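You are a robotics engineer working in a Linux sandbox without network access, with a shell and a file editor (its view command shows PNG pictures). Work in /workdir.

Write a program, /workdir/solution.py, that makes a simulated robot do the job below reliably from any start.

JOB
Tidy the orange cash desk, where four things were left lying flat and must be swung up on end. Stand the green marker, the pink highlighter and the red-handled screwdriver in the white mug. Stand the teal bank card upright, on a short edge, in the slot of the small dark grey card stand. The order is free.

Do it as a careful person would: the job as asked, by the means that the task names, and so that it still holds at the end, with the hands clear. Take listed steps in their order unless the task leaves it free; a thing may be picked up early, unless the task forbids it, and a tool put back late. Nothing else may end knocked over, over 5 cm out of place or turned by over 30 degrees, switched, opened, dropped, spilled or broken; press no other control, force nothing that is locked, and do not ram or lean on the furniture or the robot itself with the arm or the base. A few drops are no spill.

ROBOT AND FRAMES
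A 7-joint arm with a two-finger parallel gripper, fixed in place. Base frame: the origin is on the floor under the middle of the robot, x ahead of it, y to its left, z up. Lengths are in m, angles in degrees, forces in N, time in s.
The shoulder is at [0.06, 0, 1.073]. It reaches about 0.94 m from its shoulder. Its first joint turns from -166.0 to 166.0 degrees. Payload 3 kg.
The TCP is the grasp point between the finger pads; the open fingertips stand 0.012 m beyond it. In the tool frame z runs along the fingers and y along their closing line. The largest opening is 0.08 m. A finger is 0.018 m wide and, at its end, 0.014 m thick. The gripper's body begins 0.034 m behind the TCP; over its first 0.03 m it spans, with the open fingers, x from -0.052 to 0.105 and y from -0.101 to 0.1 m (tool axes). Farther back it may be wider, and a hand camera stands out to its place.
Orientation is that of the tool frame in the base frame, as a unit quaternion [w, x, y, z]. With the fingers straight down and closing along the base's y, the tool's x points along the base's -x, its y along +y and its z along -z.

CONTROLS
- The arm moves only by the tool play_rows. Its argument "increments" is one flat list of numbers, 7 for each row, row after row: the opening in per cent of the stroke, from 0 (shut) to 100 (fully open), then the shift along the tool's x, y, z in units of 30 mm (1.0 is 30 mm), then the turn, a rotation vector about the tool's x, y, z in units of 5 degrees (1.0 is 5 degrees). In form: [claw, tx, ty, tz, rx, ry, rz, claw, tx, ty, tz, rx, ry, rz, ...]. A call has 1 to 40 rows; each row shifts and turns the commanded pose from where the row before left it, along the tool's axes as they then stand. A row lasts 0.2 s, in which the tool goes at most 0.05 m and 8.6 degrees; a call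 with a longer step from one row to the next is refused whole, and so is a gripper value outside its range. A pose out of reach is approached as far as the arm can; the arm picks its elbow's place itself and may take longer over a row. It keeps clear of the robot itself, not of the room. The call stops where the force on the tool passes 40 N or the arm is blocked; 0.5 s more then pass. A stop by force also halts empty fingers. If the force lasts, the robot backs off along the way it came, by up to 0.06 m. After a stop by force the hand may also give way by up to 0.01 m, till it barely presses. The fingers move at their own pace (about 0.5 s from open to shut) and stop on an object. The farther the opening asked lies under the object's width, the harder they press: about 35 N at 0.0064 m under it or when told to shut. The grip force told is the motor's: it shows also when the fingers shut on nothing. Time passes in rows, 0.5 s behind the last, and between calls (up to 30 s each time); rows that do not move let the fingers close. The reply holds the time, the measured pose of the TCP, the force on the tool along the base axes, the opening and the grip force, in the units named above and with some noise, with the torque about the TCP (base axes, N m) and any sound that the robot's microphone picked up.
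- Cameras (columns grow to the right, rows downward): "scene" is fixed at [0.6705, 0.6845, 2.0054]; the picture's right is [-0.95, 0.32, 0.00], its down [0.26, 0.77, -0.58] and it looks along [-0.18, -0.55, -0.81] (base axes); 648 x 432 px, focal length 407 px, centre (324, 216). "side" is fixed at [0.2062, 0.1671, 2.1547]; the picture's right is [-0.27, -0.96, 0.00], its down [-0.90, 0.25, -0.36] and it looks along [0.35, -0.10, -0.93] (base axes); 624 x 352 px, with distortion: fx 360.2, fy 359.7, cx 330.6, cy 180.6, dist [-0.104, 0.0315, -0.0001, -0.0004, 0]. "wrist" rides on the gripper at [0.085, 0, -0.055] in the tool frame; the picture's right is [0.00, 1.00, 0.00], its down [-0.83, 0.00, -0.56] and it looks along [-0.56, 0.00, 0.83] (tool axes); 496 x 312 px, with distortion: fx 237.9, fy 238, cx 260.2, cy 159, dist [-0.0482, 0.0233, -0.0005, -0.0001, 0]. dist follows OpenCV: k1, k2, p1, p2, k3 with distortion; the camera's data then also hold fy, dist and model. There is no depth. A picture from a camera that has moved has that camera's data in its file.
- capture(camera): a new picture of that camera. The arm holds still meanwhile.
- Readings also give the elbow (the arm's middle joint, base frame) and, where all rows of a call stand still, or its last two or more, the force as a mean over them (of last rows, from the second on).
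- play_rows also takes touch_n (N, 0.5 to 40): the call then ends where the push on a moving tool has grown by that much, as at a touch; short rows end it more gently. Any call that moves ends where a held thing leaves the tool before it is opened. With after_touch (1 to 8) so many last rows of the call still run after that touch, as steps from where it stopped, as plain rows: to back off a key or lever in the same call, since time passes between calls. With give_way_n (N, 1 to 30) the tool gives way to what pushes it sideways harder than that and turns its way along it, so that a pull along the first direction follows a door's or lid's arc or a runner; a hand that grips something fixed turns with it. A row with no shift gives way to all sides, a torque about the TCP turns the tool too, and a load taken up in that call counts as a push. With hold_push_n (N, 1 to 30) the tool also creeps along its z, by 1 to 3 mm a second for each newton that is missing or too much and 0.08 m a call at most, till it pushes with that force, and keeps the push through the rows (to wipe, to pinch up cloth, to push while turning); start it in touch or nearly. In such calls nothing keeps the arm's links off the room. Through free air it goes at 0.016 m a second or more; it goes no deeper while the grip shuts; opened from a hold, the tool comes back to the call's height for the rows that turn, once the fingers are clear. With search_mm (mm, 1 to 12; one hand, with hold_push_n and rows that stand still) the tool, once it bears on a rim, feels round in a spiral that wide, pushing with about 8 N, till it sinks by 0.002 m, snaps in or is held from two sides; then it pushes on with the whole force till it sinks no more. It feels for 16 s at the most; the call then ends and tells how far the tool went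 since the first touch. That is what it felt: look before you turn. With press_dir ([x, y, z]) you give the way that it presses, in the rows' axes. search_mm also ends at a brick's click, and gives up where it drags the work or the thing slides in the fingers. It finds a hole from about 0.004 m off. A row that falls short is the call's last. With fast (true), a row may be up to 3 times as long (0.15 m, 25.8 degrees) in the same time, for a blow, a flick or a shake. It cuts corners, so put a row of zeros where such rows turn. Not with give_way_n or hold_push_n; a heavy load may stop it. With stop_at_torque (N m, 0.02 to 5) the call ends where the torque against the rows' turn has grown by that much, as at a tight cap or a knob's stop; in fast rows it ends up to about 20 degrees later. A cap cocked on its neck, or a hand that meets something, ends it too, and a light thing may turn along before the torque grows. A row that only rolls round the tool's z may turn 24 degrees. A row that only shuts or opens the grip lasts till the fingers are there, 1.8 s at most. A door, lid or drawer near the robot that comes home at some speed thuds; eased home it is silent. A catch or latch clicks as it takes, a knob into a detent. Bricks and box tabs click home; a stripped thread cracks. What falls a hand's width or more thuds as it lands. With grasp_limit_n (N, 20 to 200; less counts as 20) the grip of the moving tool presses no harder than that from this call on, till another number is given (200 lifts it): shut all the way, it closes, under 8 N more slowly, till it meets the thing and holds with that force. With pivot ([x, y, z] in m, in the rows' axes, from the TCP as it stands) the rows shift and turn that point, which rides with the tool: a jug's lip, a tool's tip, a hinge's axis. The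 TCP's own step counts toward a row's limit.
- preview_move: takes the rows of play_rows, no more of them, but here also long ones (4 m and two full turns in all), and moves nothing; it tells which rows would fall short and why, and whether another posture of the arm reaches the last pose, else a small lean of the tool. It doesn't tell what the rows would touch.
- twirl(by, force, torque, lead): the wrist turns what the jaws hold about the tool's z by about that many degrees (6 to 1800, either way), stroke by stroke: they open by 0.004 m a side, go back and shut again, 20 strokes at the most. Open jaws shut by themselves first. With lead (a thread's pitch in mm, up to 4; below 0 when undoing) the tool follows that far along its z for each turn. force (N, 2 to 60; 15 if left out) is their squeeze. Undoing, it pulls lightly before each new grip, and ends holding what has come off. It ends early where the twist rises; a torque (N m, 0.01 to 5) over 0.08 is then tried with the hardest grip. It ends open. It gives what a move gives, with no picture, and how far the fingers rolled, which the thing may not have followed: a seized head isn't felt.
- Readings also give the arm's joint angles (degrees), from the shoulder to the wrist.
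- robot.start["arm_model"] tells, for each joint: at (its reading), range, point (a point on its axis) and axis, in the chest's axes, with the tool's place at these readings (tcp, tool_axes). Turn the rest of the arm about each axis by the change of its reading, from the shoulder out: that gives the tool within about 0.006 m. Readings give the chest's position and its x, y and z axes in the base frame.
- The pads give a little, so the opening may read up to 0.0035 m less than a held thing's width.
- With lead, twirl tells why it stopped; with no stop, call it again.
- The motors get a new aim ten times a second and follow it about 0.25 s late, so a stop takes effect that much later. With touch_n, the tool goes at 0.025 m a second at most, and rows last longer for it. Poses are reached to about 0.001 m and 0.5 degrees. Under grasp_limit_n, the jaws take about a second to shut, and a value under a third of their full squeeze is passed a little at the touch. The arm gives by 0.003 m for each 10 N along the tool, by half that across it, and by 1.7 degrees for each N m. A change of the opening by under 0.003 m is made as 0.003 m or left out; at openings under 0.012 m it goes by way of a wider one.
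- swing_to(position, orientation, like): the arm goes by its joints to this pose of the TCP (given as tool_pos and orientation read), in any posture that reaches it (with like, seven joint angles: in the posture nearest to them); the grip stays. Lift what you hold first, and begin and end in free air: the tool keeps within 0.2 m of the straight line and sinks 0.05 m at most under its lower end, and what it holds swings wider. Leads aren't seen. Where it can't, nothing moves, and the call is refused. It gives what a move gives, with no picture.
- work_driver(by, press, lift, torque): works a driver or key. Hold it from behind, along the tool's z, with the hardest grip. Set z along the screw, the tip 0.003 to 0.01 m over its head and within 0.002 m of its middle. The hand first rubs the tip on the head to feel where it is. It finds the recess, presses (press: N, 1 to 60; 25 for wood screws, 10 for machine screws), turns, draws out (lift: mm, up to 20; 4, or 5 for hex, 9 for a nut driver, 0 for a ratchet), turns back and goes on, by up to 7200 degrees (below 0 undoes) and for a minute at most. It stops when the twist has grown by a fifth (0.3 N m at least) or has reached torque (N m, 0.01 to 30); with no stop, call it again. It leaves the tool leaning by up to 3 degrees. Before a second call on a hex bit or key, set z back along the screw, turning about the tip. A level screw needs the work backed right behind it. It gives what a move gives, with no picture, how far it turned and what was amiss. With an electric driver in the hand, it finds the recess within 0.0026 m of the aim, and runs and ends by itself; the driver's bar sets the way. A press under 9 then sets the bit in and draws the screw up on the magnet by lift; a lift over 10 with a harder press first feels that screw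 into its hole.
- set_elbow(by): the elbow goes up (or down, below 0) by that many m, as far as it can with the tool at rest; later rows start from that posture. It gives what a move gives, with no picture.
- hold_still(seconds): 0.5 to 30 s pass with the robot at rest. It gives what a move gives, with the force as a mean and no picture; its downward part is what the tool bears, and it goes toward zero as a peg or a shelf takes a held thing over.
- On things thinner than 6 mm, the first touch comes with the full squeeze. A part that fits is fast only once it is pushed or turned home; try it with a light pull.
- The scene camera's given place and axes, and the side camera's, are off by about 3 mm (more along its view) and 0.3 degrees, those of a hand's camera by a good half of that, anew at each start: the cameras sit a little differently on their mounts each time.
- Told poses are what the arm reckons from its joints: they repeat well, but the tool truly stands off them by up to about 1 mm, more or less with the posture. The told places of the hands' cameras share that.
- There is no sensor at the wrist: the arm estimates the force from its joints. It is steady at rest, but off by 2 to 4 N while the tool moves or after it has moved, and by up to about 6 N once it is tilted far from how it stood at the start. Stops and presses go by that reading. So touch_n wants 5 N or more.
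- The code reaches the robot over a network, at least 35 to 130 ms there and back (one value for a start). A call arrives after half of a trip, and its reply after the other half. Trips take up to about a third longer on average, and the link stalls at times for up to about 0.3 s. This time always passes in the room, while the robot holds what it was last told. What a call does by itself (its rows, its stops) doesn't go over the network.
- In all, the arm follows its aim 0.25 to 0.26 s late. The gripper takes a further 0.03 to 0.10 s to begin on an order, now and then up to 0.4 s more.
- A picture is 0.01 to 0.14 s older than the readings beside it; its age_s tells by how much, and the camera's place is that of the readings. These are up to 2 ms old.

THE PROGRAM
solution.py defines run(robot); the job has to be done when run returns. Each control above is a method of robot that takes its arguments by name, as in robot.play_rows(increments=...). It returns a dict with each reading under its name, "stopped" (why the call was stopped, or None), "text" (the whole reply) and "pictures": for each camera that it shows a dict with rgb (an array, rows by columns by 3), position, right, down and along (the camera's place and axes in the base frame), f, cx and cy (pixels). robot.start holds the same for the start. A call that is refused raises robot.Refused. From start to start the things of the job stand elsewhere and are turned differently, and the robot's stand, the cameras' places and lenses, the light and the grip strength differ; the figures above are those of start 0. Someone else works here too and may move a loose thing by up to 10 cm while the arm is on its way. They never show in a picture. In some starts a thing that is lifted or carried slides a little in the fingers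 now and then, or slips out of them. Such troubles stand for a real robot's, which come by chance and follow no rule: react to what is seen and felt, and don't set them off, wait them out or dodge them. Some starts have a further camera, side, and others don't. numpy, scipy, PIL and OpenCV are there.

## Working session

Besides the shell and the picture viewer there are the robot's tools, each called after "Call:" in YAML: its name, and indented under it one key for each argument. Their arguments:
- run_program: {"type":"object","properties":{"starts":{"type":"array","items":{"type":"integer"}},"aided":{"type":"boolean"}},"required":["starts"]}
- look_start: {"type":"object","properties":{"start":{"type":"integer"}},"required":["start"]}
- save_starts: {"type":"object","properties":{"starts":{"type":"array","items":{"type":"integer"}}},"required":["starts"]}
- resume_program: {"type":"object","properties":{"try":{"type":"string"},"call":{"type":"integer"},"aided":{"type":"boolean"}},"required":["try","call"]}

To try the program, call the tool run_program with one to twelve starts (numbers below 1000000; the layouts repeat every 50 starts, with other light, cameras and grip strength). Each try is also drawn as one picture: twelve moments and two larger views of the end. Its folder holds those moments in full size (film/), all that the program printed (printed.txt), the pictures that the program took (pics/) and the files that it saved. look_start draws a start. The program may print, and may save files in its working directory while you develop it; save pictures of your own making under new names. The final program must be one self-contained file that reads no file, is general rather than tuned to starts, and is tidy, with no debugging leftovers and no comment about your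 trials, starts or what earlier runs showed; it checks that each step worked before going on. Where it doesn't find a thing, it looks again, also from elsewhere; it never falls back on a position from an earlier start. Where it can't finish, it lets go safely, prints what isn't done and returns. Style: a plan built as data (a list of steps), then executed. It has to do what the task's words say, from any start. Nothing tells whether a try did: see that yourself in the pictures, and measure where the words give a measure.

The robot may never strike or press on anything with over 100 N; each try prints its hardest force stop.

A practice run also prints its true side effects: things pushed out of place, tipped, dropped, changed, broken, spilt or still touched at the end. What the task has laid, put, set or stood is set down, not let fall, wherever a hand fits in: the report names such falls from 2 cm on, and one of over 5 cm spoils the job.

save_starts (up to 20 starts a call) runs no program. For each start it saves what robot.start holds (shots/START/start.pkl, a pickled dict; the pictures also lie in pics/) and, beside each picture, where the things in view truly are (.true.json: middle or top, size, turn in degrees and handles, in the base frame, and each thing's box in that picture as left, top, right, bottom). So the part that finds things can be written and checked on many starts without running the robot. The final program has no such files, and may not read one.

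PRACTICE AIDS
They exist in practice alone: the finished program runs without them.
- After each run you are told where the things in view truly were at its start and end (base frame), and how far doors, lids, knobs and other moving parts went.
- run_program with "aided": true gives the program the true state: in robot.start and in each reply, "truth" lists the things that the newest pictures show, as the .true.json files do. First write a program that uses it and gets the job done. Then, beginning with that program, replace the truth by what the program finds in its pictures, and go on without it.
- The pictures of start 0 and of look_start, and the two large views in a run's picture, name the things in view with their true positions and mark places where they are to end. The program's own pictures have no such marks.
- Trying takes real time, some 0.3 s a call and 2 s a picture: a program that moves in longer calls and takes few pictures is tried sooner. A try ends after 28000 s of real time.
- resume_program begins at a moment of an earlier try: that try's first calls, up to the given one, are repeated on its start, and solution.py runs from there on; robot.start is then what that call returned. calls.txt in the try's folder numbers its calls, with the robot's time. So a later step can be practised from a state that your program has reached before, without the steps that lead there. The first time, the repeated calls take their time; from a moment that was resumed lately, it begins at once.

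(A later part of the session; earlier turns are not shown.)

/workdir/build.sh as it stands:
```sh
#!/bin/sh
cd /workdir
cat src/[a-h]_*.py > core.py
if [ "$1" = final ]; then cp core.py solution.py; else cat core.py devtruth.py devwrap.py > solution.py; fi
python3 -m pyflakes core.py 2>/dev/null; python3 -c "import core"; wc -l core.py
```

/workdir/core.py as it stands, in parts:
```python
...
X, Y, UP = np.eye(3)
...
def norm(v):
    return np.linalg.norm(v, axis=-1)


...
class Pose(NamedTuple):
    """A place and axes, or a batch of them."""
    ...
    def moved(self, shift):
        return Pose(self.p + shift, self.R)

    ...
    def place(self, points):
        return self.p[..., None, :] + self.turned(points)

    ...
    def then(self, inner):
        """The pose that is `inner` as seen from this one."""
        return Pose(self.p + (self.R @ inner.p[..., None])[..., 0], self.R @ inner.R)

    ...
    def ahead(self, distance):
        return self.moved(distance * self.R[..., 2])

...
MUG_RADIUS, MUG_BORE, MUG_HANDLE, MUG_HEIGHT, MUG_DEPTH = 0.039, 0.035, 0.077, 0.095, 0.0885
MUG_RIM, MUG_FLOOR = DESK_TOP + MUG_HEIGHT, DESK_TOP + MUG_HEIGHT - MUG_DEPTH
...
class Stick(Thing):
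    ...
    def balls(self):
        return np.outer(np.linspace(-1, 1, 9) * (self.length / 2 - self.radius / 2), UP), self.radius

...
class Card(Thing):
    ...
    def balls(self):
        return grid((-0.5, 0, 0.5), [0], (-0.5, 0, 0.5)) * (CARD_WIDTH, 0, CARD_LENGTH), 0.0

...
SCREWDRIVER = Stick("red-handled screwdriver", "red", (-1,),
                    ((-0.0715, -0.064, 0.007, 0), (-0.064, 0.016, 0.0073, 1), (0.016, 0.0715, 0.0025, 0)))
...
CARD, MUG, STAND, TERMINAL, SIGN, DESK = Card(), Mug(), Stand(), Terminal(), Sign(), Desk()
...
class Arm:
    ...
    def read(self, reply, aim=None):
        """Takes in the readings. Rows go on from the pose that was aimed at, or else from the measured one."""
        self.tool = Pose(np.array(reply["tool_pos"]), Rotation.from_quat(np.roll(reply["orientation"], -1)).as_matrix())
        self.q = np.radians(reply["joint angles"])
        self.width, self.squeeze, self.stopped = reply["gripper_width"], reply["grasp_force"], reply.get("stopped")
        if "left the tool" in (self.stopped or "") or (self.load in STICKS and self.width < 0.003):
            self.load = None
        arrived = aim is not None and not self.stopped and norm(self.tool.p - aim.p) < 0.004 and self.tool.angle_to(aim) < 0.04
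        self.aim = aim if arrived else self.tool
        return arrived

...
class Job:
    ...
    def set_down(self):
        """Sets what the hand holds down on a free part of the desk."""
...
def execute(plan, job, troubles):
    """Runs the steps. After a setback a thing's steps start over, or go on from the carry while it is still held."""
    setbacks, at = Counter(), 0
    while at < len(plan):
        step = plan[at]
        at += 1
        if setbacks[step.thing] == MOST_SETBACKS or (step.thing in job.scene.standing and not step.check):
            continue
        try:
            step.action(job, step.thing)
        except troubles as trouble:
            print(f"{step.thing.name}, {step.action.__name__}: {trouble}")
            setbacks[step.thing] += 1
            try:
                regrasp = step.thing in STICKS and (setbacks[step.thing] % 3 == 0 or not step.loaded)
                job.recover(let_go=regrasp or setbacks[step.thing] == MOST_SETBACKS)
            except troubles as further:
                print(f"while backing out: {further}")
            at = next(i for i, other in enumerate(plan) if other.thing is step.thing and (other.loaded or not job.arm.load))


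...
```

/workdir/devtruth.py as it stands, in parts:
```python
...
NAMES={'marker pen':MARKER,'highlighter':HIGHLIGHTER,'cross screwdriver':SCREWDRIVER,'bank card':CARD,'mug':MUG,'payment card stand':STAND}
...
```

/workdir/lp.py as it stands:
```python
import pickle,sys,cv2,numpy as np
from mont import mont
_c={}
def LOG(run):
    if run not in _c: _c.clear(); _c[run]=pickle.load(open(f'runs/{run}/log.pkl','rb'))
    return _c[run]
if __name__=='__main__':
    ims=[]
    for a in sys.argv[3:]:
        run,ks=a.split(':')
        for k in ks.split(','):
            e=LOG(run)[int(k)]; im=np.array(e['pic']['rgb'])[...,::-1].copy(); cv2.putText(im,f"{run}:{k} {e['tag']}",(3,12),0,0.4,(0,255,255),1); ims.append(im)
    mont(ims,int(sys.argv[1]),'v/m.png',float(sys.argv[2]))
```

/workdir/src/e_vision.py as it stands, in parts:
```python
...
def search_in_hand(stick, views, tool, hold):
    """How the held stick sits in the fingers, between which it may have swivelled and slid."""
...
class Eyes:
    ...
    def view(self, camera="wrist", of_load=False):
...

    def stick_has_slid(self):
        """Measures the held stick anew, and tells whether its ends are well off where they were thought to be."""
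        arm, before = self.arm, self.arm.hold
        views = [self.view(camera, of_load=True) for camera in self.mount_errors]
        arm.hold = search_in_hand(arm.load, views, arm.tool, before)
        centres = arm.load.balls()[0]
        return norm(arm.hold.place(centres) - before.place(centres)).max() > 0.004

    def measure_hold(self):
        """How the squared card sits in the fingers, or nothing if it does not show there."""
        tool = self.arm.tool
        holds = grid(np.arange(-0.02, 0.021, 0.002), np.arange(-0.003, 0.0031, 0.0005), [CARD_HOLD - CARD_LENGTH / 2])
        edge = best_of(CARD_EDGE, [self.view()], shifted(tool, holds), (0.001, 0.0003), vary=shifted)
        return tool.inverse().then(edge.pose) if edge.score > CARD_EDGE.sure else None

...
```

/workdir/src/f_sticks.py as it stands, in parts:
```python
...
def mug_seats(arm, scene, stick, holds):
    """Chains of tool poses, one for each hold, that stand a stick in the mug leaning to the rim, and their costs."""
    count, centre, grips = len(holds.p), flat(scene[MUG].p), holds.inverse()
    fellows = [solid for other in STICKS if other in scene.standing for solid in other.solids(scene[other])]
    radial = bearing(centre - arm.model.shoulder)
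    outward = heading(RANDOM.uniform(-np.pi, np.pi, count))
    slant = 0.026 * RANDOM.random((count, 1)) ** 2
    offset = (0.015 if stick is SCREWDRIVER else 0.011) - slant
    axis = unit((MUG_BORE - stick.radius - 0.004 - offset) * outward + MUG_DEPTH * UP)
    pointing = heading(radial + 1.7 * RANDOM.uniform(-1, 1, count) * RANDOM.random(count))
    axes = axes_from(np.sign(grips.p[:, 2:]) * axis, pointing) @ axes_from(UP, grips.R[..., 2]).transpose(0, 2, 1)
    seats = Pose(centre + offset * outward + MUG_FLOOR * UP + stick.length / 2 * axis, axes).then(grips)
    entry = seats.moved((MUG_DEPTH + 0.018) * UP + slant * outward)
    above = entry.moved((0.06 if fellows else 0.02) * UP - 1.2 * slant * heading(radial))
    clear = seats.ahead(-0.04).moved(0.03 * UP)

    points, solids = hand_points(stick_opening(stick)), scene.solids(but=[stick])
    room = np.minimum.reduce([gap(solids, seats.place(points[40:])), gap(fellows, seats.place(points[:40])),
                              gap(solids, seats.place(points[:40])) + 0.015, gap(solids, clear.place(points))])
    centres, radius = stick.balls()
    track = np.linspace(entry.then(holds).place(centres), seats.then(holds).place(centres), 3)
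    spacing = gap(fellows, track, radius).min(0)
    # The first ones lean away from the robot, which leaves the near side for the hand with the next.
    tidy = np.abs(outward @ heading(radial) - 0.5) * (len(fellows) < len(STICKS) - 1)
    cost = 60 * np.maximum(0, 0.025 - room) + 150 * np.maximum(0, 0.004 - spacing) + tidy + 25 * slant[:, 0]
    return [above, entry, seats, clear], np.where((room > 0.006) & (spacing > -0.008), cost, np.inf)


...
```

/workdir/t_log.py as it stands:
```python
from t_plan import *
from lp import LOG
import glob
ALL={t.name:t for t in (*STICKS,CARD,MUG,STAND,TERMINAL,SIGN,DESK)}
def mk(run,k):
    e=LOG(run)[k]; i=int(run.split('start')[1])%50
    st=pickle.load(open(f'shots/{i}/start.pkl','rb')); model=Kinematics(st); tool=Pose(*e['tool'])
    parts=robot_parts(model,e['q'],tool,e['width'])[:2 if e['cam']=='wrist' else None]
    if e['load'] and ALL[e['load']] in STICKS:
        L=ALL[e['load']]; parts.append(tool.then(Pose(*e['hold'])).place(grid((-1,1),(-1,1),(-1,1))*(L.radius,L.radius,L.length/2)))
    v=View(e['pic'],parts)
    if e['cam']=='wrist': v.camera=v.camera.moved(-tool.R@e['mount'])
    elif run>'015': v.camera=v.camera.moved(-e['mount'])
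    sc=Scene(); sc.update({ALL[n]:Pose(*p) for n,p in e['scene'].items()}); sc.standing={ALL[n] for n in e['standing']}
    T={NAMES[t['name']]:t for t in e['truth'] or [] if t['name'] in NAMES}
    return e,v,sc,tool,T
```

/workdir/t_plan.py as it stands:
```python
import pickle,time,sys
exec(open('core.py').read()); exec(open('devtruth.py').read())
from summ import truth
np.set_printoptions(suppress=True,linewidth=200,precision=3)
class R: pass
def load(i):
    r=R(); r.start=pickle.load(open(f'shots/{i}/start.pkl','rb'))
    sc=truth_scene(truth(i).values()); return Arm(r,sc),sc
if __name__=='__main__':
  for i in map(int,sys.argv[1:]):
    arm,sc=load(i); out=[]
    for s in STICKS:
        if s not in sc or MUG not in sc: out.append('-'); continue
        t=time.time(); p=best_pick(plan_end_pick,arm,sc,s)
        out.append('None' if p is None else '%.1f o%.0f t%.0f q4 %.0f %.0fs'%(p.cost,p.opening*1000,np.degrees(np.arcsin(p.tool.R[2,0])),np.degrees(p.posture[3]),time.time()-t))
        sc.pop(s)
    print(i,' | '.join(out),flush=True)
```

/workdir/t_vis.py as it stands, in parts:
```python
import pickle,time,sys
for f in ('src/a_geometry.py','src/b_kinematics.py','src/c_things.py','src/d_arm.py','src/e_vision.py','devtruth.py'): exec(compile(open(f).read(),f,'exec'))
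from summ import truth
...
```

View /workdir/v/m.png

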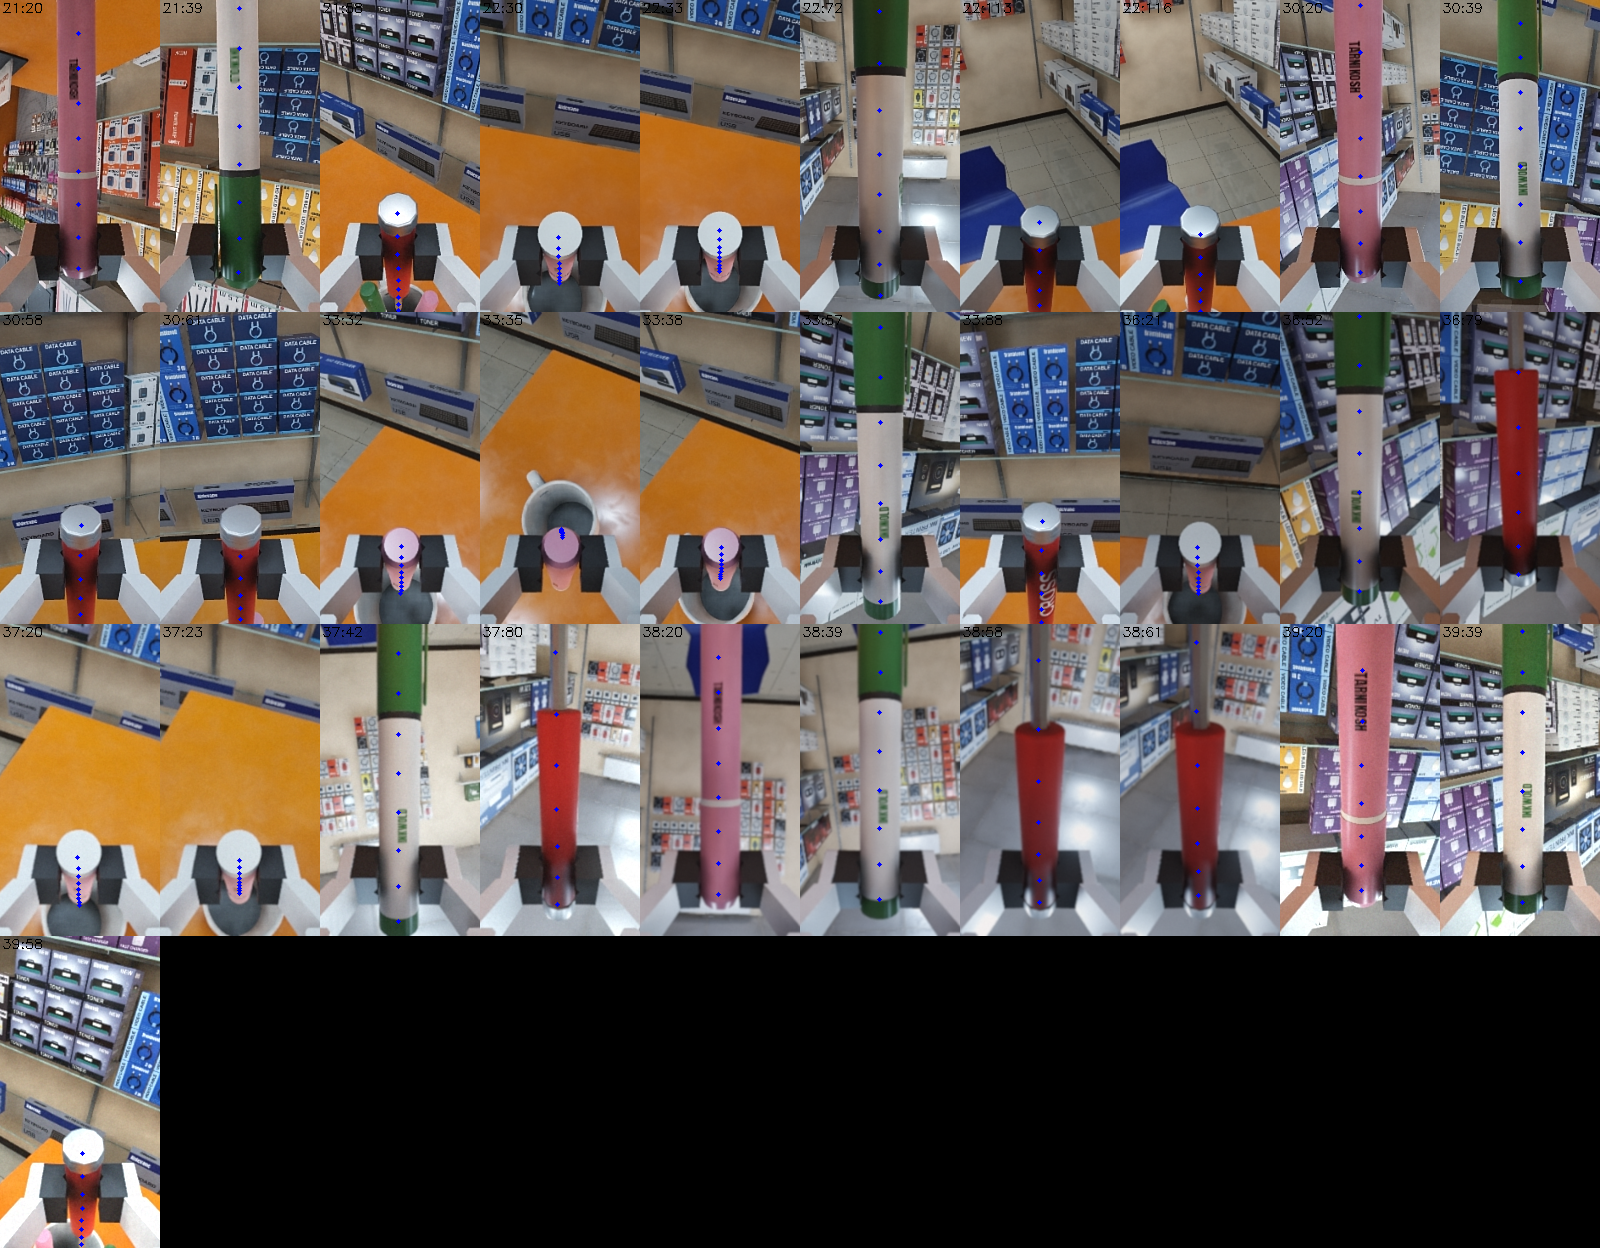

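```bash
cd /workdir && python3 - <<'E'
p='src/e_vision.py'
s=open(p).read()
old=s[s.index("    def stick_has_slid"):s.index("    def measure_hold")]
new='''    def stick_has_slid(self):
        """Measures the held stick anew, and tells whether its ends are well off where they were thought to be."""
        arm, before = self.arm, self.arm.hold
        # The hand camera sees a stick that points away from it end on, which tells little.
        cameras = self.fixed_cameras + ["wrist"] * int(before.p[0] > 0)
        arm.hold = search_in_hand(arm.load, [self.view(camera, of_load=True) for camera in cameras], arm.tool, before)
        centres = arm.load.balls()[0]
        return norm(arm.hold.place(centres) - before.place(centres)).max() > 0.006

'''
s=s.replace(old,new)
open(p,'w').write(s)
E
./build.sh
cat > t_lean.py <<'E'
from t_log import *
import os
np.set_printoptions(suppress=True,precision=0,linewidth=200)
for run in sorted(os.listdir('runs')):
    if not (sys.argv[1]<=run[:3]<=sys.argv[2]) or not os.path.exists(f'runs/{run}/log.pkl'): continue
    L=LOG(run); last=None; out=None; T={}
    for k,e in enumerate(L):
        t={NAMES[t['name']]:t for t in e['truth'] or [] if t['name'] in NAMES}; T.update(t)
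        if e['load']==SCREWDRIVER.name and 'stand_in' in e['tag']: last=(k,e,dict(T)); out=None
        elif last and out is None and SCREWDRIVER in t and 'check_mug' in e['tag']: out=dict(T)
    if not last or not out or MUG not in T: continue
    k,e,T0=last; pose=Pose(*e['tool']).then(Pose(*e['hold'])); m=np.array(T0[MUG]['centre'])
    tip=(pose.ahead(0.0715).p-m)*1000; 
    print(run,'planned tip',tip[:2],'z%.0f'%((pose.ahead(0.0715).p[2]-MUG_FLOOR)*1e3),'mid',((pose.p-m)*1000)[:2],'true held',(np.array(T0[SCREWDRIVER]['centre'])-m)[:2]*1000,T0[SCREWDRIVER]['tilt'],T0[SCREWDRIVER]['foot_top_z'][0],'after',(np.array(out[SCREWDRIVER]['centre'])-m)[:2]*1000,out[SCREWDRIVER]['tilt'],'end',T[SCREWDRIVER]['tilt'])
E
python3 t_lean.py 018 033
```

```text
1765 core.py
022_start17 planned tip [-24. -17.] z3 mid [-30. -24.] true held [-30. -23.] 7 1.116 after [-33. -26.] 10 end 10
022_start20 planned tip [ 9. -1.] z2 mid [ 3. -7.] true held [ 3. -7.] 7 1.116 after [  0. -10.] 16 end 16
022_start21 planned tip [-25. -18.] z1 mid [-30. -18.] true held [-31. -17.] 5 1.116 after [-16. -16.] 35 end 35
022_start23 planned tip [ 0. -2.] z1 mid [-7. -0.] true held [-6.  0.] 6 1.116 after [-8.  1.] 9 end 9
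022_start24 planned tip [-30.   9.] z1 mid [-36.   8.] true held [-36.   8.] 5 1.116 after [-38.  13.] 8 end 8
022_start25 planned tip [-0. -7.] z2 mid [-7. -6.] true held [-7. -6.] 6 1.116 after [-9. -8.] 11 end 11
022_start26 planned tip [-10. -29.] z0 mid [-15. -37.] true held [-14. -36.] 7 1.116 after [-13. -38.] 17 end 17
025_start21 planned tip [-17. -31.] z2 mid [-22. -37.] true held [-23. -36.] 6 1.116 after [-23. -37.] 9 end 9
025_start22 planned tip [ 9. -1.] z3 mid [ 7. -8.] true held [ 7. -9.] 6 1.116 after [14.  3.] 34 end 34
025_start27 planned tip [ -6. -25.] z1 mid [-12. -29.] true held [-12. -29.] 6 1.116 after [ -4. -21.] 34 end 34
025_start28 planned tip [-35.  -2.] z1 mid [-42.  -2.] true held [-41.  -2.] 6 1.116 after [-42.  -1.] 12 end 12
025_start29 planned tip [ -2. -31.] z2 mid [ -4. -37.] true held [ -4. -38.] 6 1.116 after [ -5. -39.] 11 end 11
025_start30 planned tip [-1.  7.] z1 mid [-8.  5.] true held [-9.  5.] 7 1.116 after [-10.   6.] 13 end 13
032_start30 planned tip [ 1. 11.] z-3 mid [-6. 10.] true held [17. 12.] 25 1.121 after [ 7. 12.] 34 end 34
032_start31 planned tip [-0.  8.] z2 mid [-6.  3.] true held [-6.  3.] 6 1.116 after [-12.   3.] 11 end 11
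032_start32 planned tip [-12. -19.] z2 mid [-19. -20.] true held [-19. -19.] 6 1.116 after [-22. -21.] 9 end 9
032_start33 planned tip [ -0. -17.] z2 mid [-24. -15.] true held [-23. -14.] 20 1.114 after [-14. -20.] 34 end 34
032_start34 planned tip [-22.  16.] z1 mid [-29.  14.] true held [-28.  14.] 6 1.116 after [-16.  14.] 35 end 35
032_start35 planned tip [ 9. -8.] z1 mid [  5. -14.] true held [  6. -14.] 6 1.116 after [15. -6.] 35 end 35
032_start36 planned tip [-33.   1.] z12 mid [-39.  -4.] true held [-28. -11.] 14 1.127 after [-22. -14.] 19 end 19
032_start37 planned tip [-22.  14.] z3 mid [-30.  11.] true held [-29.  10.] 7 1.116 after [-30.   9.] 12 end 12
033_start21 planned tip [-24. -24.] z3 mid [-30. -27.] true held [-31. -26.] 6 1.116 after [-30. -30.] 10 end 10
033_start22 planned tip [25.  4.] z-1 mid [32. -3.] true held [33. -3.] 8 1.116 after [33. -7.] 12 end 12
033_start30 planned tip [5. 2.] z-5 mid [ 1. -3.] true held [ 0. -4.] 5 1.118 after [20.  6.] 34 end 34
033_start33 planned tip [-13. -29.] z2 mid [-17. -36.] true held [-17. -35.] 6 1.116 after [-20. -38.] 11 end 11
033_start36 planned tip [-13.   6.] z3 mid [-10.  13.] true held [-9. 14.] 7 1.116 after [-4. 17.] 11 end 11
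033_start37 planned tip [-20.  11.] z3 mid [-26.   8.] true held [-26.   7.] 6 1.116 after [-12.  12.] 34 end 34
033_start38 planned tip [-31.  -9.] z0 mid [-38. -11.] true held [-39. -15.] 5 1.116 after [-41. -15.] 9 end 9
033_start39 planned tip [12. 16.] z0 mid [-10.  21.] true held [-9. 21.] 19 1.114 after [ 1. 17.] 35 end 35
```

```bash
cd /workdir && grep -nE "stand_in_mug red|check_mug red" -A2 runs/033_start37/out.txt runs/032_start34/out.txt runs/032_start35/out.txt runs/025_start27/out.txt | cut -c1-140; head -3 runs/033_start37/calls.txt; awk '{print}' runs/033_start37/calls.txt | sed -n 175,200p | cut -c1-150
```

```text
runs/033_start37/out.txt:44:260s cpu93 p65 stand_in_mug red
runs/033_start37/out.txt-45-    [stop] play_rows stopped in row 4: the held thing left the tool; the commanded pose is now the measured one 
runs/033_start37/out.txt-46-red-handled screwdriver, stand_in_mug: the move was cut short (stopped in row 4: the held thing left the tool; t
--
runs/033_start37/out.txt:56:302s cpu108 p77 stand_in_mug red
runs/033_start37/out.txt-57-    in hand red before err [1 1 2] after err [1 1 2] 0.0
runs/033_start37/out.txt-58-    touch [-0.5  0.5  7.5]
runs/033_start37/out.txt:59:338s cpu113 p86 check_mug red
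runs/033_start37/out.txt-60-    found white mug [0.213 0.274 0.   ] err [-1  0  0]
runs/033_start37/out.txt-61-    in mug pink err [ 1 -3 -1] lean 5.0 [1.117, 1.24]
--
runs/032_start34/out.txt:39:257s cpu94 p56 stand_in_mug red
runs/032_start34/out.txt-40-    touch [1.  2.  5.8]
runs/032_start34/out.txt:41:295s cpu99 p62 check_mug red
runs/032_start34/out.txt-42-    found white mug [0.396 0.064 0.   ] err [1 0 0]
runs/032_start34/out.txt-43-    in mug pink err [-1 -2 -2] lean 13.0 [1.116, 1.24]
--
runs/032_start35/out.txt:32:231s cpu89 p49 stand_in_mug red
runs/032_start35/out.txt-33-    touch [0.3 1.8 6.4]
runs/032_start35/out.txt:34:267s cpu94 p55 check_mug red
runs/032_start35/out.txt-35-    found white mug [0.296 0.262 0.   ] err [-2  1  0]
runs/032_start35/out.txt-36-    in mug pink err [-1  3 -1] lean 7.0 [1.116, 1.24]
--
runs/025_start27/out.txt:39:247s cpu81 p59 stand_in_mug red
runs/025_start27/out.txt-40-    touch [0.4 1.6 6.1]
runs/025_start27/out.txt:41:285s cpu85 p65 check_mug red
runs/025_start27/out.txt-42-    found white mug [0.481 0.129 0.   ] err [ 3 -1  0]
runs/025_start27/out.txt-43-    in mug pink err [ 2 -1 -1] lean 8.0 [1.116, 1.24]
1 0.8 s play_rows
2 0.9 s capture
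3 1.1 s capture
175 311.0 s play_rows
176 312.0 s play_rows
177 313.4 s play_rows
178 314.4 s play_rows
179 315.9 s play_rows
180 316.8 s play_rows
181 318.7 s play_rows
182 318.9 s capture
183 319.0 s capture
184 319.2 s capture
185 324.9 s play_rows
186 325.0 s capture
187 325.1 s capture
188 333.8 s play_rows
189 333.9 s capture
190 334.0 s capture
191 335.2 s play_rows
192 337.6 s play_rows
193 340.3 s play_rows
194 342.1 s play_rows
195 343.8 s swing_to
196 345.6 s swing_to
197 345.8 s capture
198 347.8 s swing_to
199 349.3 s swing_to
200 349.4 s capture
```

```bash
cd /workdir && for r in 032_start34 032_start35 025_start27 033_start39 033_start30; do t=$(grep "check_mug red" runs/$r/out.txt | head -1 | cut -d s -f1); echo $r $t; awk -v t=$t '$2>t-6 && $2<t+1' runs/$r/calls.txt | tr '\n' ';'; echo; done
cat > exp3.py <<'E'
import numpy as np
def run(robot):
    def show(tag):
        T={}
        for c in ('scene','wrist'):
            r=robot.capture(camera=c)
            for t in r.get('truth') or []: T[t['name']]=t
        print(tag,r['gripper_width'],r['wrist_force'],r['tool_pos'],[(t['centre'],t['tilt']) for n,t in T.items() if 'screw' in n])
    show('before')
    robot.play_rows(increments=[100*0.0266/0.08,0,0,0,0,0,0]); show('open')
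    robot.hold_still(seconds=2); show('wait')
    robot.play_rows(increments=[100*0.0266/0.08,0,0,-0.208,0,0,0]*4); show('back')
    robot.hold_still(seconds=2); show('wait')
E
cp exp3.py solution.py
```

```text
032_start34 295
156 290.9 s play_rows;157 291.1 s capture;158 291.2 s capture;159 292.5 s play_rows;160 294.9 s play_rows;
032_start35 267
139 262.7 s play_rows;140 262.8 s capture;141 262.9 s capture;142 264.4 s play_rows;143 266.8 s play_rows;
025_start27 285
160 281.3 s play_rows;161 281.4 s capture;162 281.6 s capture;163 283.0 s play_rows;164 285.3 s play_rows;
033_start39 267
148 262.8 s play_rows;149 262.8 s capture;150 263.0 s capture;151 264.5 s play_rows;152 266.6 s play_rows;
033_start30 270
151 265.8 s play_rows;152 265.9 s capture;153 266.0 s capture;154 267.5 s play_rows;155 269.9 s play_rows;
```

Call:
resume_program:
  try: "033_start37"
  call: 190
  aided: true

```text
start 37: the program crashed; ended at 334 s after 2 calls; force stops 0; side effects: bench driver cross is still touched; picture: runs/034_start37/film.png
truly, at the start (base frame, m): marker pen middle [0.573, 0.334, 1.119], turned -92.0 degrees; mug middle [0.548, 0.574, 1.157], turned -67.0 degrees; highlighter middle [0.644, 0.38, 1.118], turned 117.0 degrees; cross screwdriver middle [0.559, 0.195, 1.117], turned -90.0 degrees; bank card middle [0.387, 0.435, 1.11], turned -90.0 degrees; payment card stand first well top [0.45, -0.055, 1.122], turned -90.0 degrees; card terminal clear key middle [0.397, 0.121, 1.153], slid to -0.0 (shut 0.0, open 0.003); card terminal seven key middle [0.423, 0.121, 1.153], slid to -0.0 (shut 0.0, open 0.003); card terminal zero key middle [0.397, 0.095, 1.153], slid to -0.0 (shut 0.0, open 0.003); card terminal eight key middle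 [0.423, 0.095, 1.153], slid to -0.0 (shut 0.0, open 0.003); card terminal four key middle [0.449, 0.121, 1.153], slid to -0.0 (shut 0.0, open 0.003); card terminal enter key middle [0.397, 0.069, 1.153], slid to -0.0 (shut 0.0, open 0.003); card terminal five key middle [0.449, 0.095, 1.153], slid to -0.0 (shut 0.0, open 0.003); card terminal nine key middle [0.423, 0.069, 1.153], slid to -0.0 (shut 0.0, open 0.003); card terminal one key middle [0.475, 0.121, 1.153], slid to -0.0 (shut 0.0, open 0.003); card terminal six key middle [0.449, 0.069, 1.153], slid to -0.0 (shut 0.0, open 0.003)
truly, at the end (base frame, m): marker pen middle [0.561, 0.581, 1.185], turned 154.0 degrees; mug middle [0.548, 0.574, 1.157], turned -67.0 degrees; highlighter middle [0.535, 0.612, 1.178], turned -73.0 degrees; cross screwdriver middle [0.522, 0.581, 1.188], turned 162.0 degrees; bank card middle [0.387, 0.435, 1.11], turned -90.0 degrees; payment card stand first well top [0.45, -0.055, 1.122], turned -90.0 degrees
truly, parts that move: card terminal clear key slides from 0 (shut) to 3 (open) mm: -0 at the start, -0 to -0 on the way, -0 at the end; card terminal seven key slides from 0 (shut) to 3 (open) mm: -0 at the start, -0 to -0 on the way, -0 at the end; card terminal zero key slides from 0 (shut) to 3 (open) mm: -0 at the start, -0 to -0 on the way, -0 at the end; card terminal eight key slides from 0 (shut) to 3 (open) mm: -0 at the start, -0 to -0 on the way, -0 at the end; card terminal four key slides from 0 (shut) to 3 (open) mm: -0 at the start, -0 to -0 on the way, -0 at the end; card terminal enter key slides from 0 (shut) to 3 (open) mm: -0 at the start, -0 to -0 on the way, -0 at the end; card terminal five key slides from 0 (shut) to 3 (open) mm: -0 at the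 start, -0 to -0 on the way, -0 at the end; card terminal nine key slides from 0 (shut) to 3 (open) mm: -0 at the start, -0 to -0 on the way, -0 at the end
Traceback (most recent call last):
  File "solution.py", line 9, in run
    show('before')
    ~~~~^^^^^^^^^^
  File "solution.py", line 8, in show
    print(tag,r['gripper_width'],r['wrist_force'],r['tool_pos'],[(t['centre'],t['tilt']) for n,t in T.items() if 'screw' in n])
              ~^^^^^^^^^^^^^^^^^
KeyError: 'gripper_width'
```

```bash
cd /workdir && cat > exp3.py <<'E'
import numpy as np
def run(robot):
    def show(tag,m):
        T={}
        for c in ('scene','wrist'):
            r=robot.capture(camera=c)
            for t in r.get('truth') or []: T[t['name']]=t
        print(tag,m['gripper_width'],m['wrist_force'],m['tool_pos'],[(t['centre'],t['tilt']) for n,t in T.items() if 'screw' in n])
    show('before',robot.hold_still(seconds=0.5))
    show('open',robot.play_rows(increments=[100*0.0266/0.08,0,0,0,0,0,0]))
    show('wait',robot.hold_still(seconds=2))
    show('back',robot.play_rows(increments=[100*0.0266/0.08,0,0,-0.208,0,0,0]*4))
    show('wait',robot.hold_still(seconds=2))
E
cp exp3.py solution.py
```

```text
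(no output)
```

Call:
resume_program:
  try: "033_start37"
  call: 190
  aided: true

```text
start 37: the program ran to its end; ended at 344 s after 15 calls; force stops 0; side effects: none; picture: runs/035_start37/film.png
truly, at the start (base frame, m): marker pen middle [0.573, 0.334, 1.119], turned -92.0 degrees; mug middle [0.548, 0.574, 1.157], turned -67.0 degrees; highlighter middle [0.644, 0.38, 1.118], turned 117.0 degrees; cross screwdriver middle [0.559, 0.195, 1.117], turned -90.0 degrees; bank card middle [0.387, 0.435, 1.11], turned -90.0 degrees; payment card stand first well top [0.45, -0.055, 1.122], turned -90.0 degrees; card terminal clear key middle [0.397, 0.121, 1.153], slid to -0.0 (shut 0.0, open 0.003); card terminal seven key middle [0.423, 0.121, 1.153], slid to -0.0 (shut 0.0, open 0.003); card terminal zero key middle [0.397, 0.095, 1.153], slid to -0.0 (shut 0.0, open 0.003); card terminal eight key middle [0.423, 0.095, 1.153], slid to -0.0 (shut 0.0, open 0.003); card terminal four key middle [0.449, 0.121, 1.153], slid to -0.0 (shut 0.0, open 0.003); card terminal enter key middle [0.397, 0.069, 1.153], slid to -0.0 (shut 0.0, open 0.003); card terminal five key middle [0.449, 0.095, 1.153], slid to -0.0 (shut 0.0, open 0.003); card terminal nine key middle [0.423, 0.069, 1.153], slid to -0.0 (shut 0.0, open 0.003); card terminal one key middle [0.475, 0.121, 1.153], slid to -0.0 (shut 0.0, open 0.003); card terminal six key middle [0.449, 0.069, 1.153], slid to -0.0 (shut 0.0, open 0.003)
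truly, at the end (base frame, m): marker pen middle [0.561, 0.581, 1.185], turned 151.0 degrees; mug middle [0.548, 0.574, 1.157], turned -67.0 degrees; highlighter middle [0.535, 0.612, 1.178], turned -72.0 degrees; cross screwdriver middle [0.535, 0.586, 1.176], turned 149.0 degrees; bank card middle [0.387, 0.435, 1.11], turned -90.0 degrees; payment card stand first well top [0.45, -0.055, 1.122], turned -90.0 degrees; card terminal one key middle [0.475, 0.121, 1.153], slid to -0.0 (shut 0.0, open 0.003); card terminal four key middle [0.449, 0.121, 1.153], slid to -0.0 (shut 0.0, open 0.003); card terminal seven key middle [0.423, 0.121, 1.153], slid to -0.0 (shut 0.0, open 0.003); card terminal clear key middle [0.397, 0.121, 1.153], slid to -0.0 (shut 0.0, open 0.003)
truly, parts that move: card terminal clear key slides from 0 (shut) to 3 (open) mm: -0 at the start, -0 to -0 on the way, -0 at the end; card terminal seven key slides from 0 (shut) to 3 (open) mm: -0 at the start, -0 to -0 on the way, -0 at the end; card terminal zero key slides from 0 (shut) to 3 (open) mm: -0 at the start, -0 to -0 on the way, -0 at the end; card terminal eight key slides from 0 (shut) to 3 (open) mm: -0 at the start, -0 to -0 on the way, -0 at the end; card terminal four key slides from 0 (shut) to 3 (open) mm: -0 at the start, -0 to -0 on the way, -0 at the end; card terminal enter key slides from 0 (shut) to 3 (open) mm: -0 at the start, -0 to -0 on the way, -0 at the end; card terminal five key slides from 0 (shut) to 3 (open) mm: -0 at the start, -0 to -0 on the way, -0 at the end; card terminal nine key slides from 0 (shut) to 3 (open) mm: -0 at the start, -0 to -0 on the way, -0 at the end
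before 0.0127 [0.8, 2.4, -0.5] [0.5152, 0.5726, 1.2352] [([0.522, 0.581, 1.188], 6)]
open 0.0267 [0.8, 2.4, -0.5] [0.5152, 0.5726, 1.2352] [([0.535, 0.587, 1.176], 35)]
wait 0.0267 [0.8, 2.3, -0.5] [0.5152, 0.5726, 1.2352] [([0.535, 0.587, 1.176], 35)]
back 0.0267 [1.8, 4.4, 1.0] [0.5059, 0.5494, 1.2371] [([0.535, 0.586, 1.176], 34)]
wait 0.0267 [1.7, 4.3, 0.8] [0.5059, 0.5498, 1.2368] [([0.535, 0.586, 1.176], 34)]
```

```bash
cd /workdir && cat > exp3.py <<'E'
import numpy as np
from scipy.spatial.transform import Rotation
def run(robot):
    def show(tag,m):
        T={}
        for c in ('scene','wrist'):
            r=robot.capture(camera=c)
            for t in r.get('truth') or []: T[t['name']]=t
        print(tag,m['gripper_width'],m['wrist_force'],m['tool_pos'],[(t['centre'],t['tilt']) for n,t in T.items() if 'screw' in n or 'mug' in n])
    R=Rotation.from_quat(np.roll(robot.start['orientation'],-1)).as_matrix()
    def mv(d,o=0): return robot.play_rows(increments=[100*o/0.08,*(R.T@np.array(d)/0.03),0,0,0])
    out=np.array([-0.89,-0.45,0])
    show('shift',mv(0.0035*out))
    show('down',mv([0,0,-0.001]))
    show('open',mv([0,0,0],0.0266))
    show('back',robot.play_rows(increments=[100*0.0266/0.08,0,0,-0.208,0,0,0]*4))
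    show('wait',robot.hold_still(seconds=5))
E
cp exp3.py solution.py
```

```text
(no output)
```

Call:
resume_program:
  try: "033_start37"
  call: 190
  aided: true

```text
start 37: the program ran to its end; ended at 345 s after 15 calls; force stops 0; side effects: none; picture: runs/036_start37/film.png
truly, at the start (base frame, m): marker pen middle [0.573, 0.334, 1.119], turned -92.0 degrees; mug middle [0.548, 0.574, 1.157], turned -67.0 degrees; highlighter middle [0.644, 0.38, 1.118], turned 117.0 degrees; cross screwdriver middle [0.559, 0.195, 1.117], turned -90.0 degrees; bank card middle [0.387, 0.435, 1.11], turned -90.0 degrees; payment card stand first well top [0.45, -0.055, 1.122], turned -90.0 degrees; card terminal clear key middle [0.397, 0.121, 1.153], slid to -0.0 (shut 0.0, open 0.003); card terminal seven key middle [0.423, 0.121, 1.153], slid to -0.0 (shut 0.0, open 0.003); card terminal zero key middle [0.397, 0.095, 1.153], slid to -0.0 (shut 0.0, open 0.003); card terminal eight key middle [0.423, 0.095, 1.153], slid to -0.0 (shut 0.0, open 0.003); card terminal four key middle [0.449, 0.121, 1.153], slid to -0.0 (shut 0.0, open 0.003); card terminal enter key middle [0.397, 0.069, 1.153], slid to -0.0 (shut 0.0, open 0.003); card terminal five key middle [0.449, 0.095, 1.153], slid to -0.0 (shut 0.0, open 0.003); card terminal nine key middle [0.423, 0.069, 1.153], slid to -0.0 (shut 0.0, open 0.003); card terminal one key middle [0.475, 0.121, 1.153], slid to -0.0 (shut 0.0, open 0.003); card terminal six key middle [0.449, 0.069, 1.153], slid to -0.0 (shut 0.0, open 0.003)
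truly, at the end (base frame, m): marker pen middle [0.561, 0.581, 1.185], turned 154.0 degrees; mug middle [0.548, 0.574, 1.157], turned -67.0 degrees; highlighter middle [0.535, 0.612, 1.178], turned -73.0 degrees; cross screwdriver middle [0.518, 0.579, 1.188], turned 161.0 degrees; bank card middle [0.387, 0.435, 1.11], turned -90.0 degrees; payment card stand first well top [0.45, -0.055, 1.122], turned -90.0 degrees; card terminal one key middle [0.475, 0.121, 1.153], slid to -0.0 (shut 0.0, open 0.003); card terminal four key middle [0.449, 0.121, 1.153], slid to -0.0 (shut 0.0, open 0.003); card terminal seven key middle [0.423, 0.121, 1.153], slid to -0.0 (shut 0.0, open 0.003); card terminal clear key middle [0.397, 0.121, 1.153], slid to -0.0 (shut 0.0, open 0.003)
truly, parts that move: card terminal clear key slides from 0 (shut) to 3 (open) mm: -0 at the start, -0 to -0 on the way, -0 at the end; card terminal seven key slides from 0 (shut) to 3 (open) mm: -0 at the start, -0 to -0 on the way, -0 at the end; card terminal zero key slides from 0 (shut) to 3 (open) mm: -0 at the start, -0 to -0 on the way, -0 at the end; card terminal eight key slides from 0 (shut) to 3 (open) mm: -0 at the start, -0 to -0 on the way, -0 at the end; card terminal four key slides from 0 (shut) to 3 (open) mm: -0 at the start, -0 to -0 on the way, -0 at the end; card terminal enter key slides from 0 (shut) to 3 (open) mm: -0 at the start, -0 to -0 on the way, -0 at the end; card terminal five key slides from 0 (shut) to 3 (open) mm: -0 at the start, -0 to -0 on the way, -0 at the end; card terminal nine key slides from 0 (shut) to 3 (open) mm: -0 at the start, -0 to -0 on the way, -0 at the end
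shift 0.0127 [1.6, 3.0, 1.9] [0.5121, 0.5711, 1.235] [([0.548, 0.574, 1.157], 0), ([0.519, 0.58, 1.188], 6)]
down 0.0127 [1.7, 2.7, 3.5] [0.5119, 0.571, 1.235] [([0.548, 0.574, 1.157], 0), ([0.519, 0.579, 1.188], 6)]
open 0.0267 [1.0, 3.3, -0.7] [0.512, 0.5709, 1.234] [([0.548, 0.574, 1.157], 0), ([0.518, 0.579, 1.188], 7)]
back 0.0267 [0.3, 2.5, 1.2] [0.5034, 0.5483, 1.2363] [([0.548, 0.574, 1.157], 0), ([0.518, 0.579, 1.188], 7)]
wait 0.0267 [1.2, 2.0, 0.3] [0.5033, 0.5484, 1.2364] [([0.548, 0.574, 1.157], 0), ([0.518, 0.579, 1.188], 7)]
```

```bash
cd /workdir && python3 - <<'E'
p='src/f_sticks.py'
s=open(p).read()
for old,new in [
("    offset = (0.015 if stick is SCREWDRIVER else 0.011) - slant\n","    offset = (0.019 if stick is SCREWDRIVER else 0.015) - slant\n"),
("(MUG_BORE - stick.radius - 0.004 - offset)","(MUG_BORE - stick.radius - 0.0005 - offset)"),
("entry = seats.moved((MUG_DEPTH + 0.018) * UP + slant * outward)","entry = seats.moved((MUG_DEPTH + 0.018) * UP + (slant - 0.005) * outward)"),
("that stand a stick in the mug leaning to the rim","that stand a stick in the mug leaning on the rim"),
]:
    assert old in s
    s=s.replace(old,new)
open(p,'w').write(s)
E
./build.sh; cat t_mc2.py | head -60; cat t_far.py
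```

```text
1765 core.py
from t_plan import *
rng=np.random.default_rng(int(sys.argv[1])); C=Counter(); fails=[]
for n in range(int(sys.argv[2])):
    i=rng.integers(40); arm,sc=load(i); k=rng.integers(3); s=STICKS[k]
    if MUG not in sc or s not in sc: continue
    for o in STICKS[:k]:
        out=heading(bearing(sc[MUG].p)+rng.choice([-1,1])); ax=unit(0.2*out+UP)
        sc[o]=Pose(flat(sc[MUG].p)+0.008*out+MUG_FLOOR*UP+o.length/2*ax,axes_from(ax,X)); sc.standing.add(o)
    for _ in range(500):
        pose=sc[s].moved(rng.uniform(0.04,0.1)*heading(rng.uniform(-np.pi,np.pi)))
        if sys.argv[3]=='slip': pose=Pose(pose.p,turn(UP,rng.normal()*0.5)@pose.R)
        g=gap(sc.solids(but=[s,DESK]),pose.place(s.balls()[0]),s.radius)
        if g>(0.015 if sys.argv[3]=='move' else 0) and sc.inland(pose.place(s.balls()[0])).min()>0.01: break
    sc[s]=pose; out=[]; head=f'{i} {s.colour} g{g*1000:.0f} r{norm(flat(pose.p-arm.model.shoulder)):.2f} '+str(sc[DESK].local(pose.p)[:2])
    snap=(int(i),s.name,{k.name:tuple(v) for k,v in sc.items()})
    try:
        for k in range(3):
            p=plan_end_pick(arm,sc,s)
            if p: out.append('END'); break
            p=plan_any_pick(arm,sc,s,sc[s])
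            if p: out.append('any'); break
            else:
                a,b,q=plan_push(arm,sc,s); d=b.p-a.p; sc[s]=sc[s].moved(d-0.004*unit(d)); out.append('push')
        else: out.append('FAIL')
    except Setback as e: out.append('FAIL')
    C[' '.join(out)]+=1
    if 'FAIL' in out: print(head,out,flush=True); fails.append(snap)
print(C); pickle.dump(fails,open(f'v/fails_{sys.argv[3]}.pkl','wb'))
from t_plan import *
i=int(sys.argv[1])
for r in (0.86,0.89,0.91,0.93,0.95):
    arm,sc=load(i); d=unit(flat(sc[MUG].p-arm.model.shoulder)); sc[MUG]=Pose(flat(arm.model.shoulder)+r*d+DESK_TOP*UP,sc[MUG].R); out=[]
    for s in STICKS:
        sc[s]=s.resting(flat(arm.model.shoulder)+0.55*d,bearing(d))
        for o in STICKS:
            if o is not s and o not in sc.standing: sc.pop(o,None)
        t=time.time(); p=plan_end_pick(arm,sc,s)
        if not p: out.append('FAIL'); break
        arm.opening=0.0; arm.take(s,p[0].inverse().then(sc[s]))
        chain, cost = mug_seats(arm, sc, s, arm.hold.pick(None).pick([0] * 3000))
        n=[len(arm.options(c,np.isfinite(cost)).index) for c in (chain[:1],chain[1:2],chain[2:3],chain)]
        try: best, posture = arm.choose(chain, cost, 1, 'seat')
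        except Setback: out.append('NOSEAT'); break
        sc[s]=chain[2].pick(best).then(arm.hold); sc.standing.add(s); arm.load=None
        out.append('tilt %.0f n%s side %.1f %.0fs'%(np.degrees(np.arcsin(p[0].R[2,0])),n,unit(flat(sc[s].p-sc[MUG].p))@d,time.time()-t))
    print(r,' | '.join(out),flush=True)
```

```bash
cd /workdir && python3 - <<'E'
def sub(p,pairs):
    s=open(p).read()
    for old,new in pairs:
        assert s.count(old)==1,(p,old)
        s=s.replace(old,new)
    open(p,'w').write(s)
sub('src/d_arm.py',[('''        self.width, self.squeeze, self.stopped = reply["gripper_width"], reply["grasp_force"], reply.get("stopped")''','''        self.width, self.stopped = reply["gripper_width"], reply.get("stopped")''')])
sub('src/h_job.py',[('''        try:
            step.action(job, step.thing)
''','''        try:
            if job.arm.load and not step.loaded:
                job.set_down()
            step.action(job, step.thing)
'''),
('''            at = next(i for i, other in enumerate(plan) if other.thing is step.thing and (other.loaded or not job.arm.load))
''','''            held = job.arm.load is step.thing
            at = next(i for i, other in enumerate(plan) if other.thing is step.thing and other.loaded == held)
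''')])
E
awk 'length>120 {print FILENAME":"FNR": "$0}' src/*.py; ./build.sh
python3 - <<'E'
import re,ast
s=open('/workdir/core.py').read()
t=ast.parse(s)
names=set()
for n in ast.walk(t):
    if isinstance(n,(ast.FunctionDef,ast.ClassDef)): names.add(n.name)
    if isinstance(n,ast.Name) and isinstance(n.ctx,ast.Store): names.add(n.id)
    if isinstance(n,ast.Attribute) and isinstance(n.ctx,ast.Store): names.add(n.attr)
print([n for n in names if len(re.findall(r'\b'+n+r'\b',s))<2])
E
```

```text
src/c_things.py:187:         return [box(pose, (-0.07, 0.07), (-0.03, 0.03), (0, 0.01)), box(pose, (-0.07, 0.07), (-0.005, 0.005), (0, 0.086))]
src/c_things.py:200:         showcases = [box(pose, (-1.2, -0.02), (0.148, 0.62), (-1, lower)), box(pose, (0, 0.7), (-1.6, -half), (-1, lower))]
src/c_things.py:204:         return grid(np.arange(spacing / 2, DESK_DEPTH, spacing), np.arange(spacing / 2, DESK_WIDTH, spacing) - DESK_WIDTH / 2, [0])
src/c_things.py:208:         return [Marks("orange", 0.6, *silhouette(middles, eye, rectangle(DESK_DEPTH / 2, DESK_WIDTH / 2, 40), -DESK_SLAB, 0, 0.04)),
src/c_things.py:229:         return [Marks("black", 1.0, poses.place(seams), staggered(0.002 * np.sign(seams[:, 1:2]) * poses.R[:, None, :, 1]))]
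src/d_arm.py:33:         arrived = aim is not None and not self.stopped and norm(self.tool.p - aim.p) < 0.004 and self.tool.angle_to(aim) < 0.04
src/d_arm.py:60:         """Goes slowly till it touches, and tells whether it came within `slack`. An early touch has to be felt twice."""
src/e_vision.py:17:             "pink": ramp(red + blue, 0.05, 0.25) * ramp(red, 0.03, 0.1) * ramp(red, 0.65, 0.5) * ramp(rgb[..., 0], 70, 100),
src/e_vision.py:32:         self.camera = Pose(np.array(picture["position"]), np.array([picture[key] for key in ("right", "down", "along")]).T)
src/e_vision.py:118:     return sum(score[0] - thing.sure / 2 * seen[0] for score, seen in (view.match(thing, pose.pick(None)) for view in views))
src/e_vision.py:279:             fits = {thing: fit(thing, [view], self.scene[thing], (0.006, 0.006, 0.01)) for thing in self.scene.resting()}
src/e_vision.py:323:         if sighting.score < 0.8 * thing.sure or across > 0.004 or along > 0.012 or expected.angle_to(sighting.pose) > 0.1:
src/e_vision.py:377:         sighting = fit(CARD, [view], upright, (0.002, 0.002, 0.02), hidden=lambda points, _: points[..., 2] < SLOT_TOP + 0.004)
src/f_sticks.py:137:     spots = scene[DESK].place(RANDOM.uniform((0.08, 0.1 - DESK_WIDTH / 2, 0), (0.45, DESK_WIDTH / 2 - 0.1, 0), (count, 3)))
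src/f_sticks.py:147:     best, posture = arm.choose([tools.moved(0.06 * UP), tools], np.where(usable, cost, np.inf), 2, f"lay the {stick.name} down")
src/g_card.py:35:     return Pose(free_end + opening / 2 * normal + (SCOOP_DEPTH - FINGERTIP) * along, axes_from(along, side * cards.R[..., 0]))
src/g_card.py:40:     under, raised = scoop_pose(cards, pitch, side, -0.035, scoop_opening(pitch)), scoop_pose(cards, pitch, side, pitch, 0)
src/g_card.py:148:     stages = ((end - 0.007, -0.004, 10), (end - 0.007, 0.004, 10), (end - 0.0003, 0.004, 10), (end - 0.0003, 0.007, 2), (end - 0.001, 0.009, 0))
1768 core.py
['__missing__', 'FINGER_THICKNESS']
```

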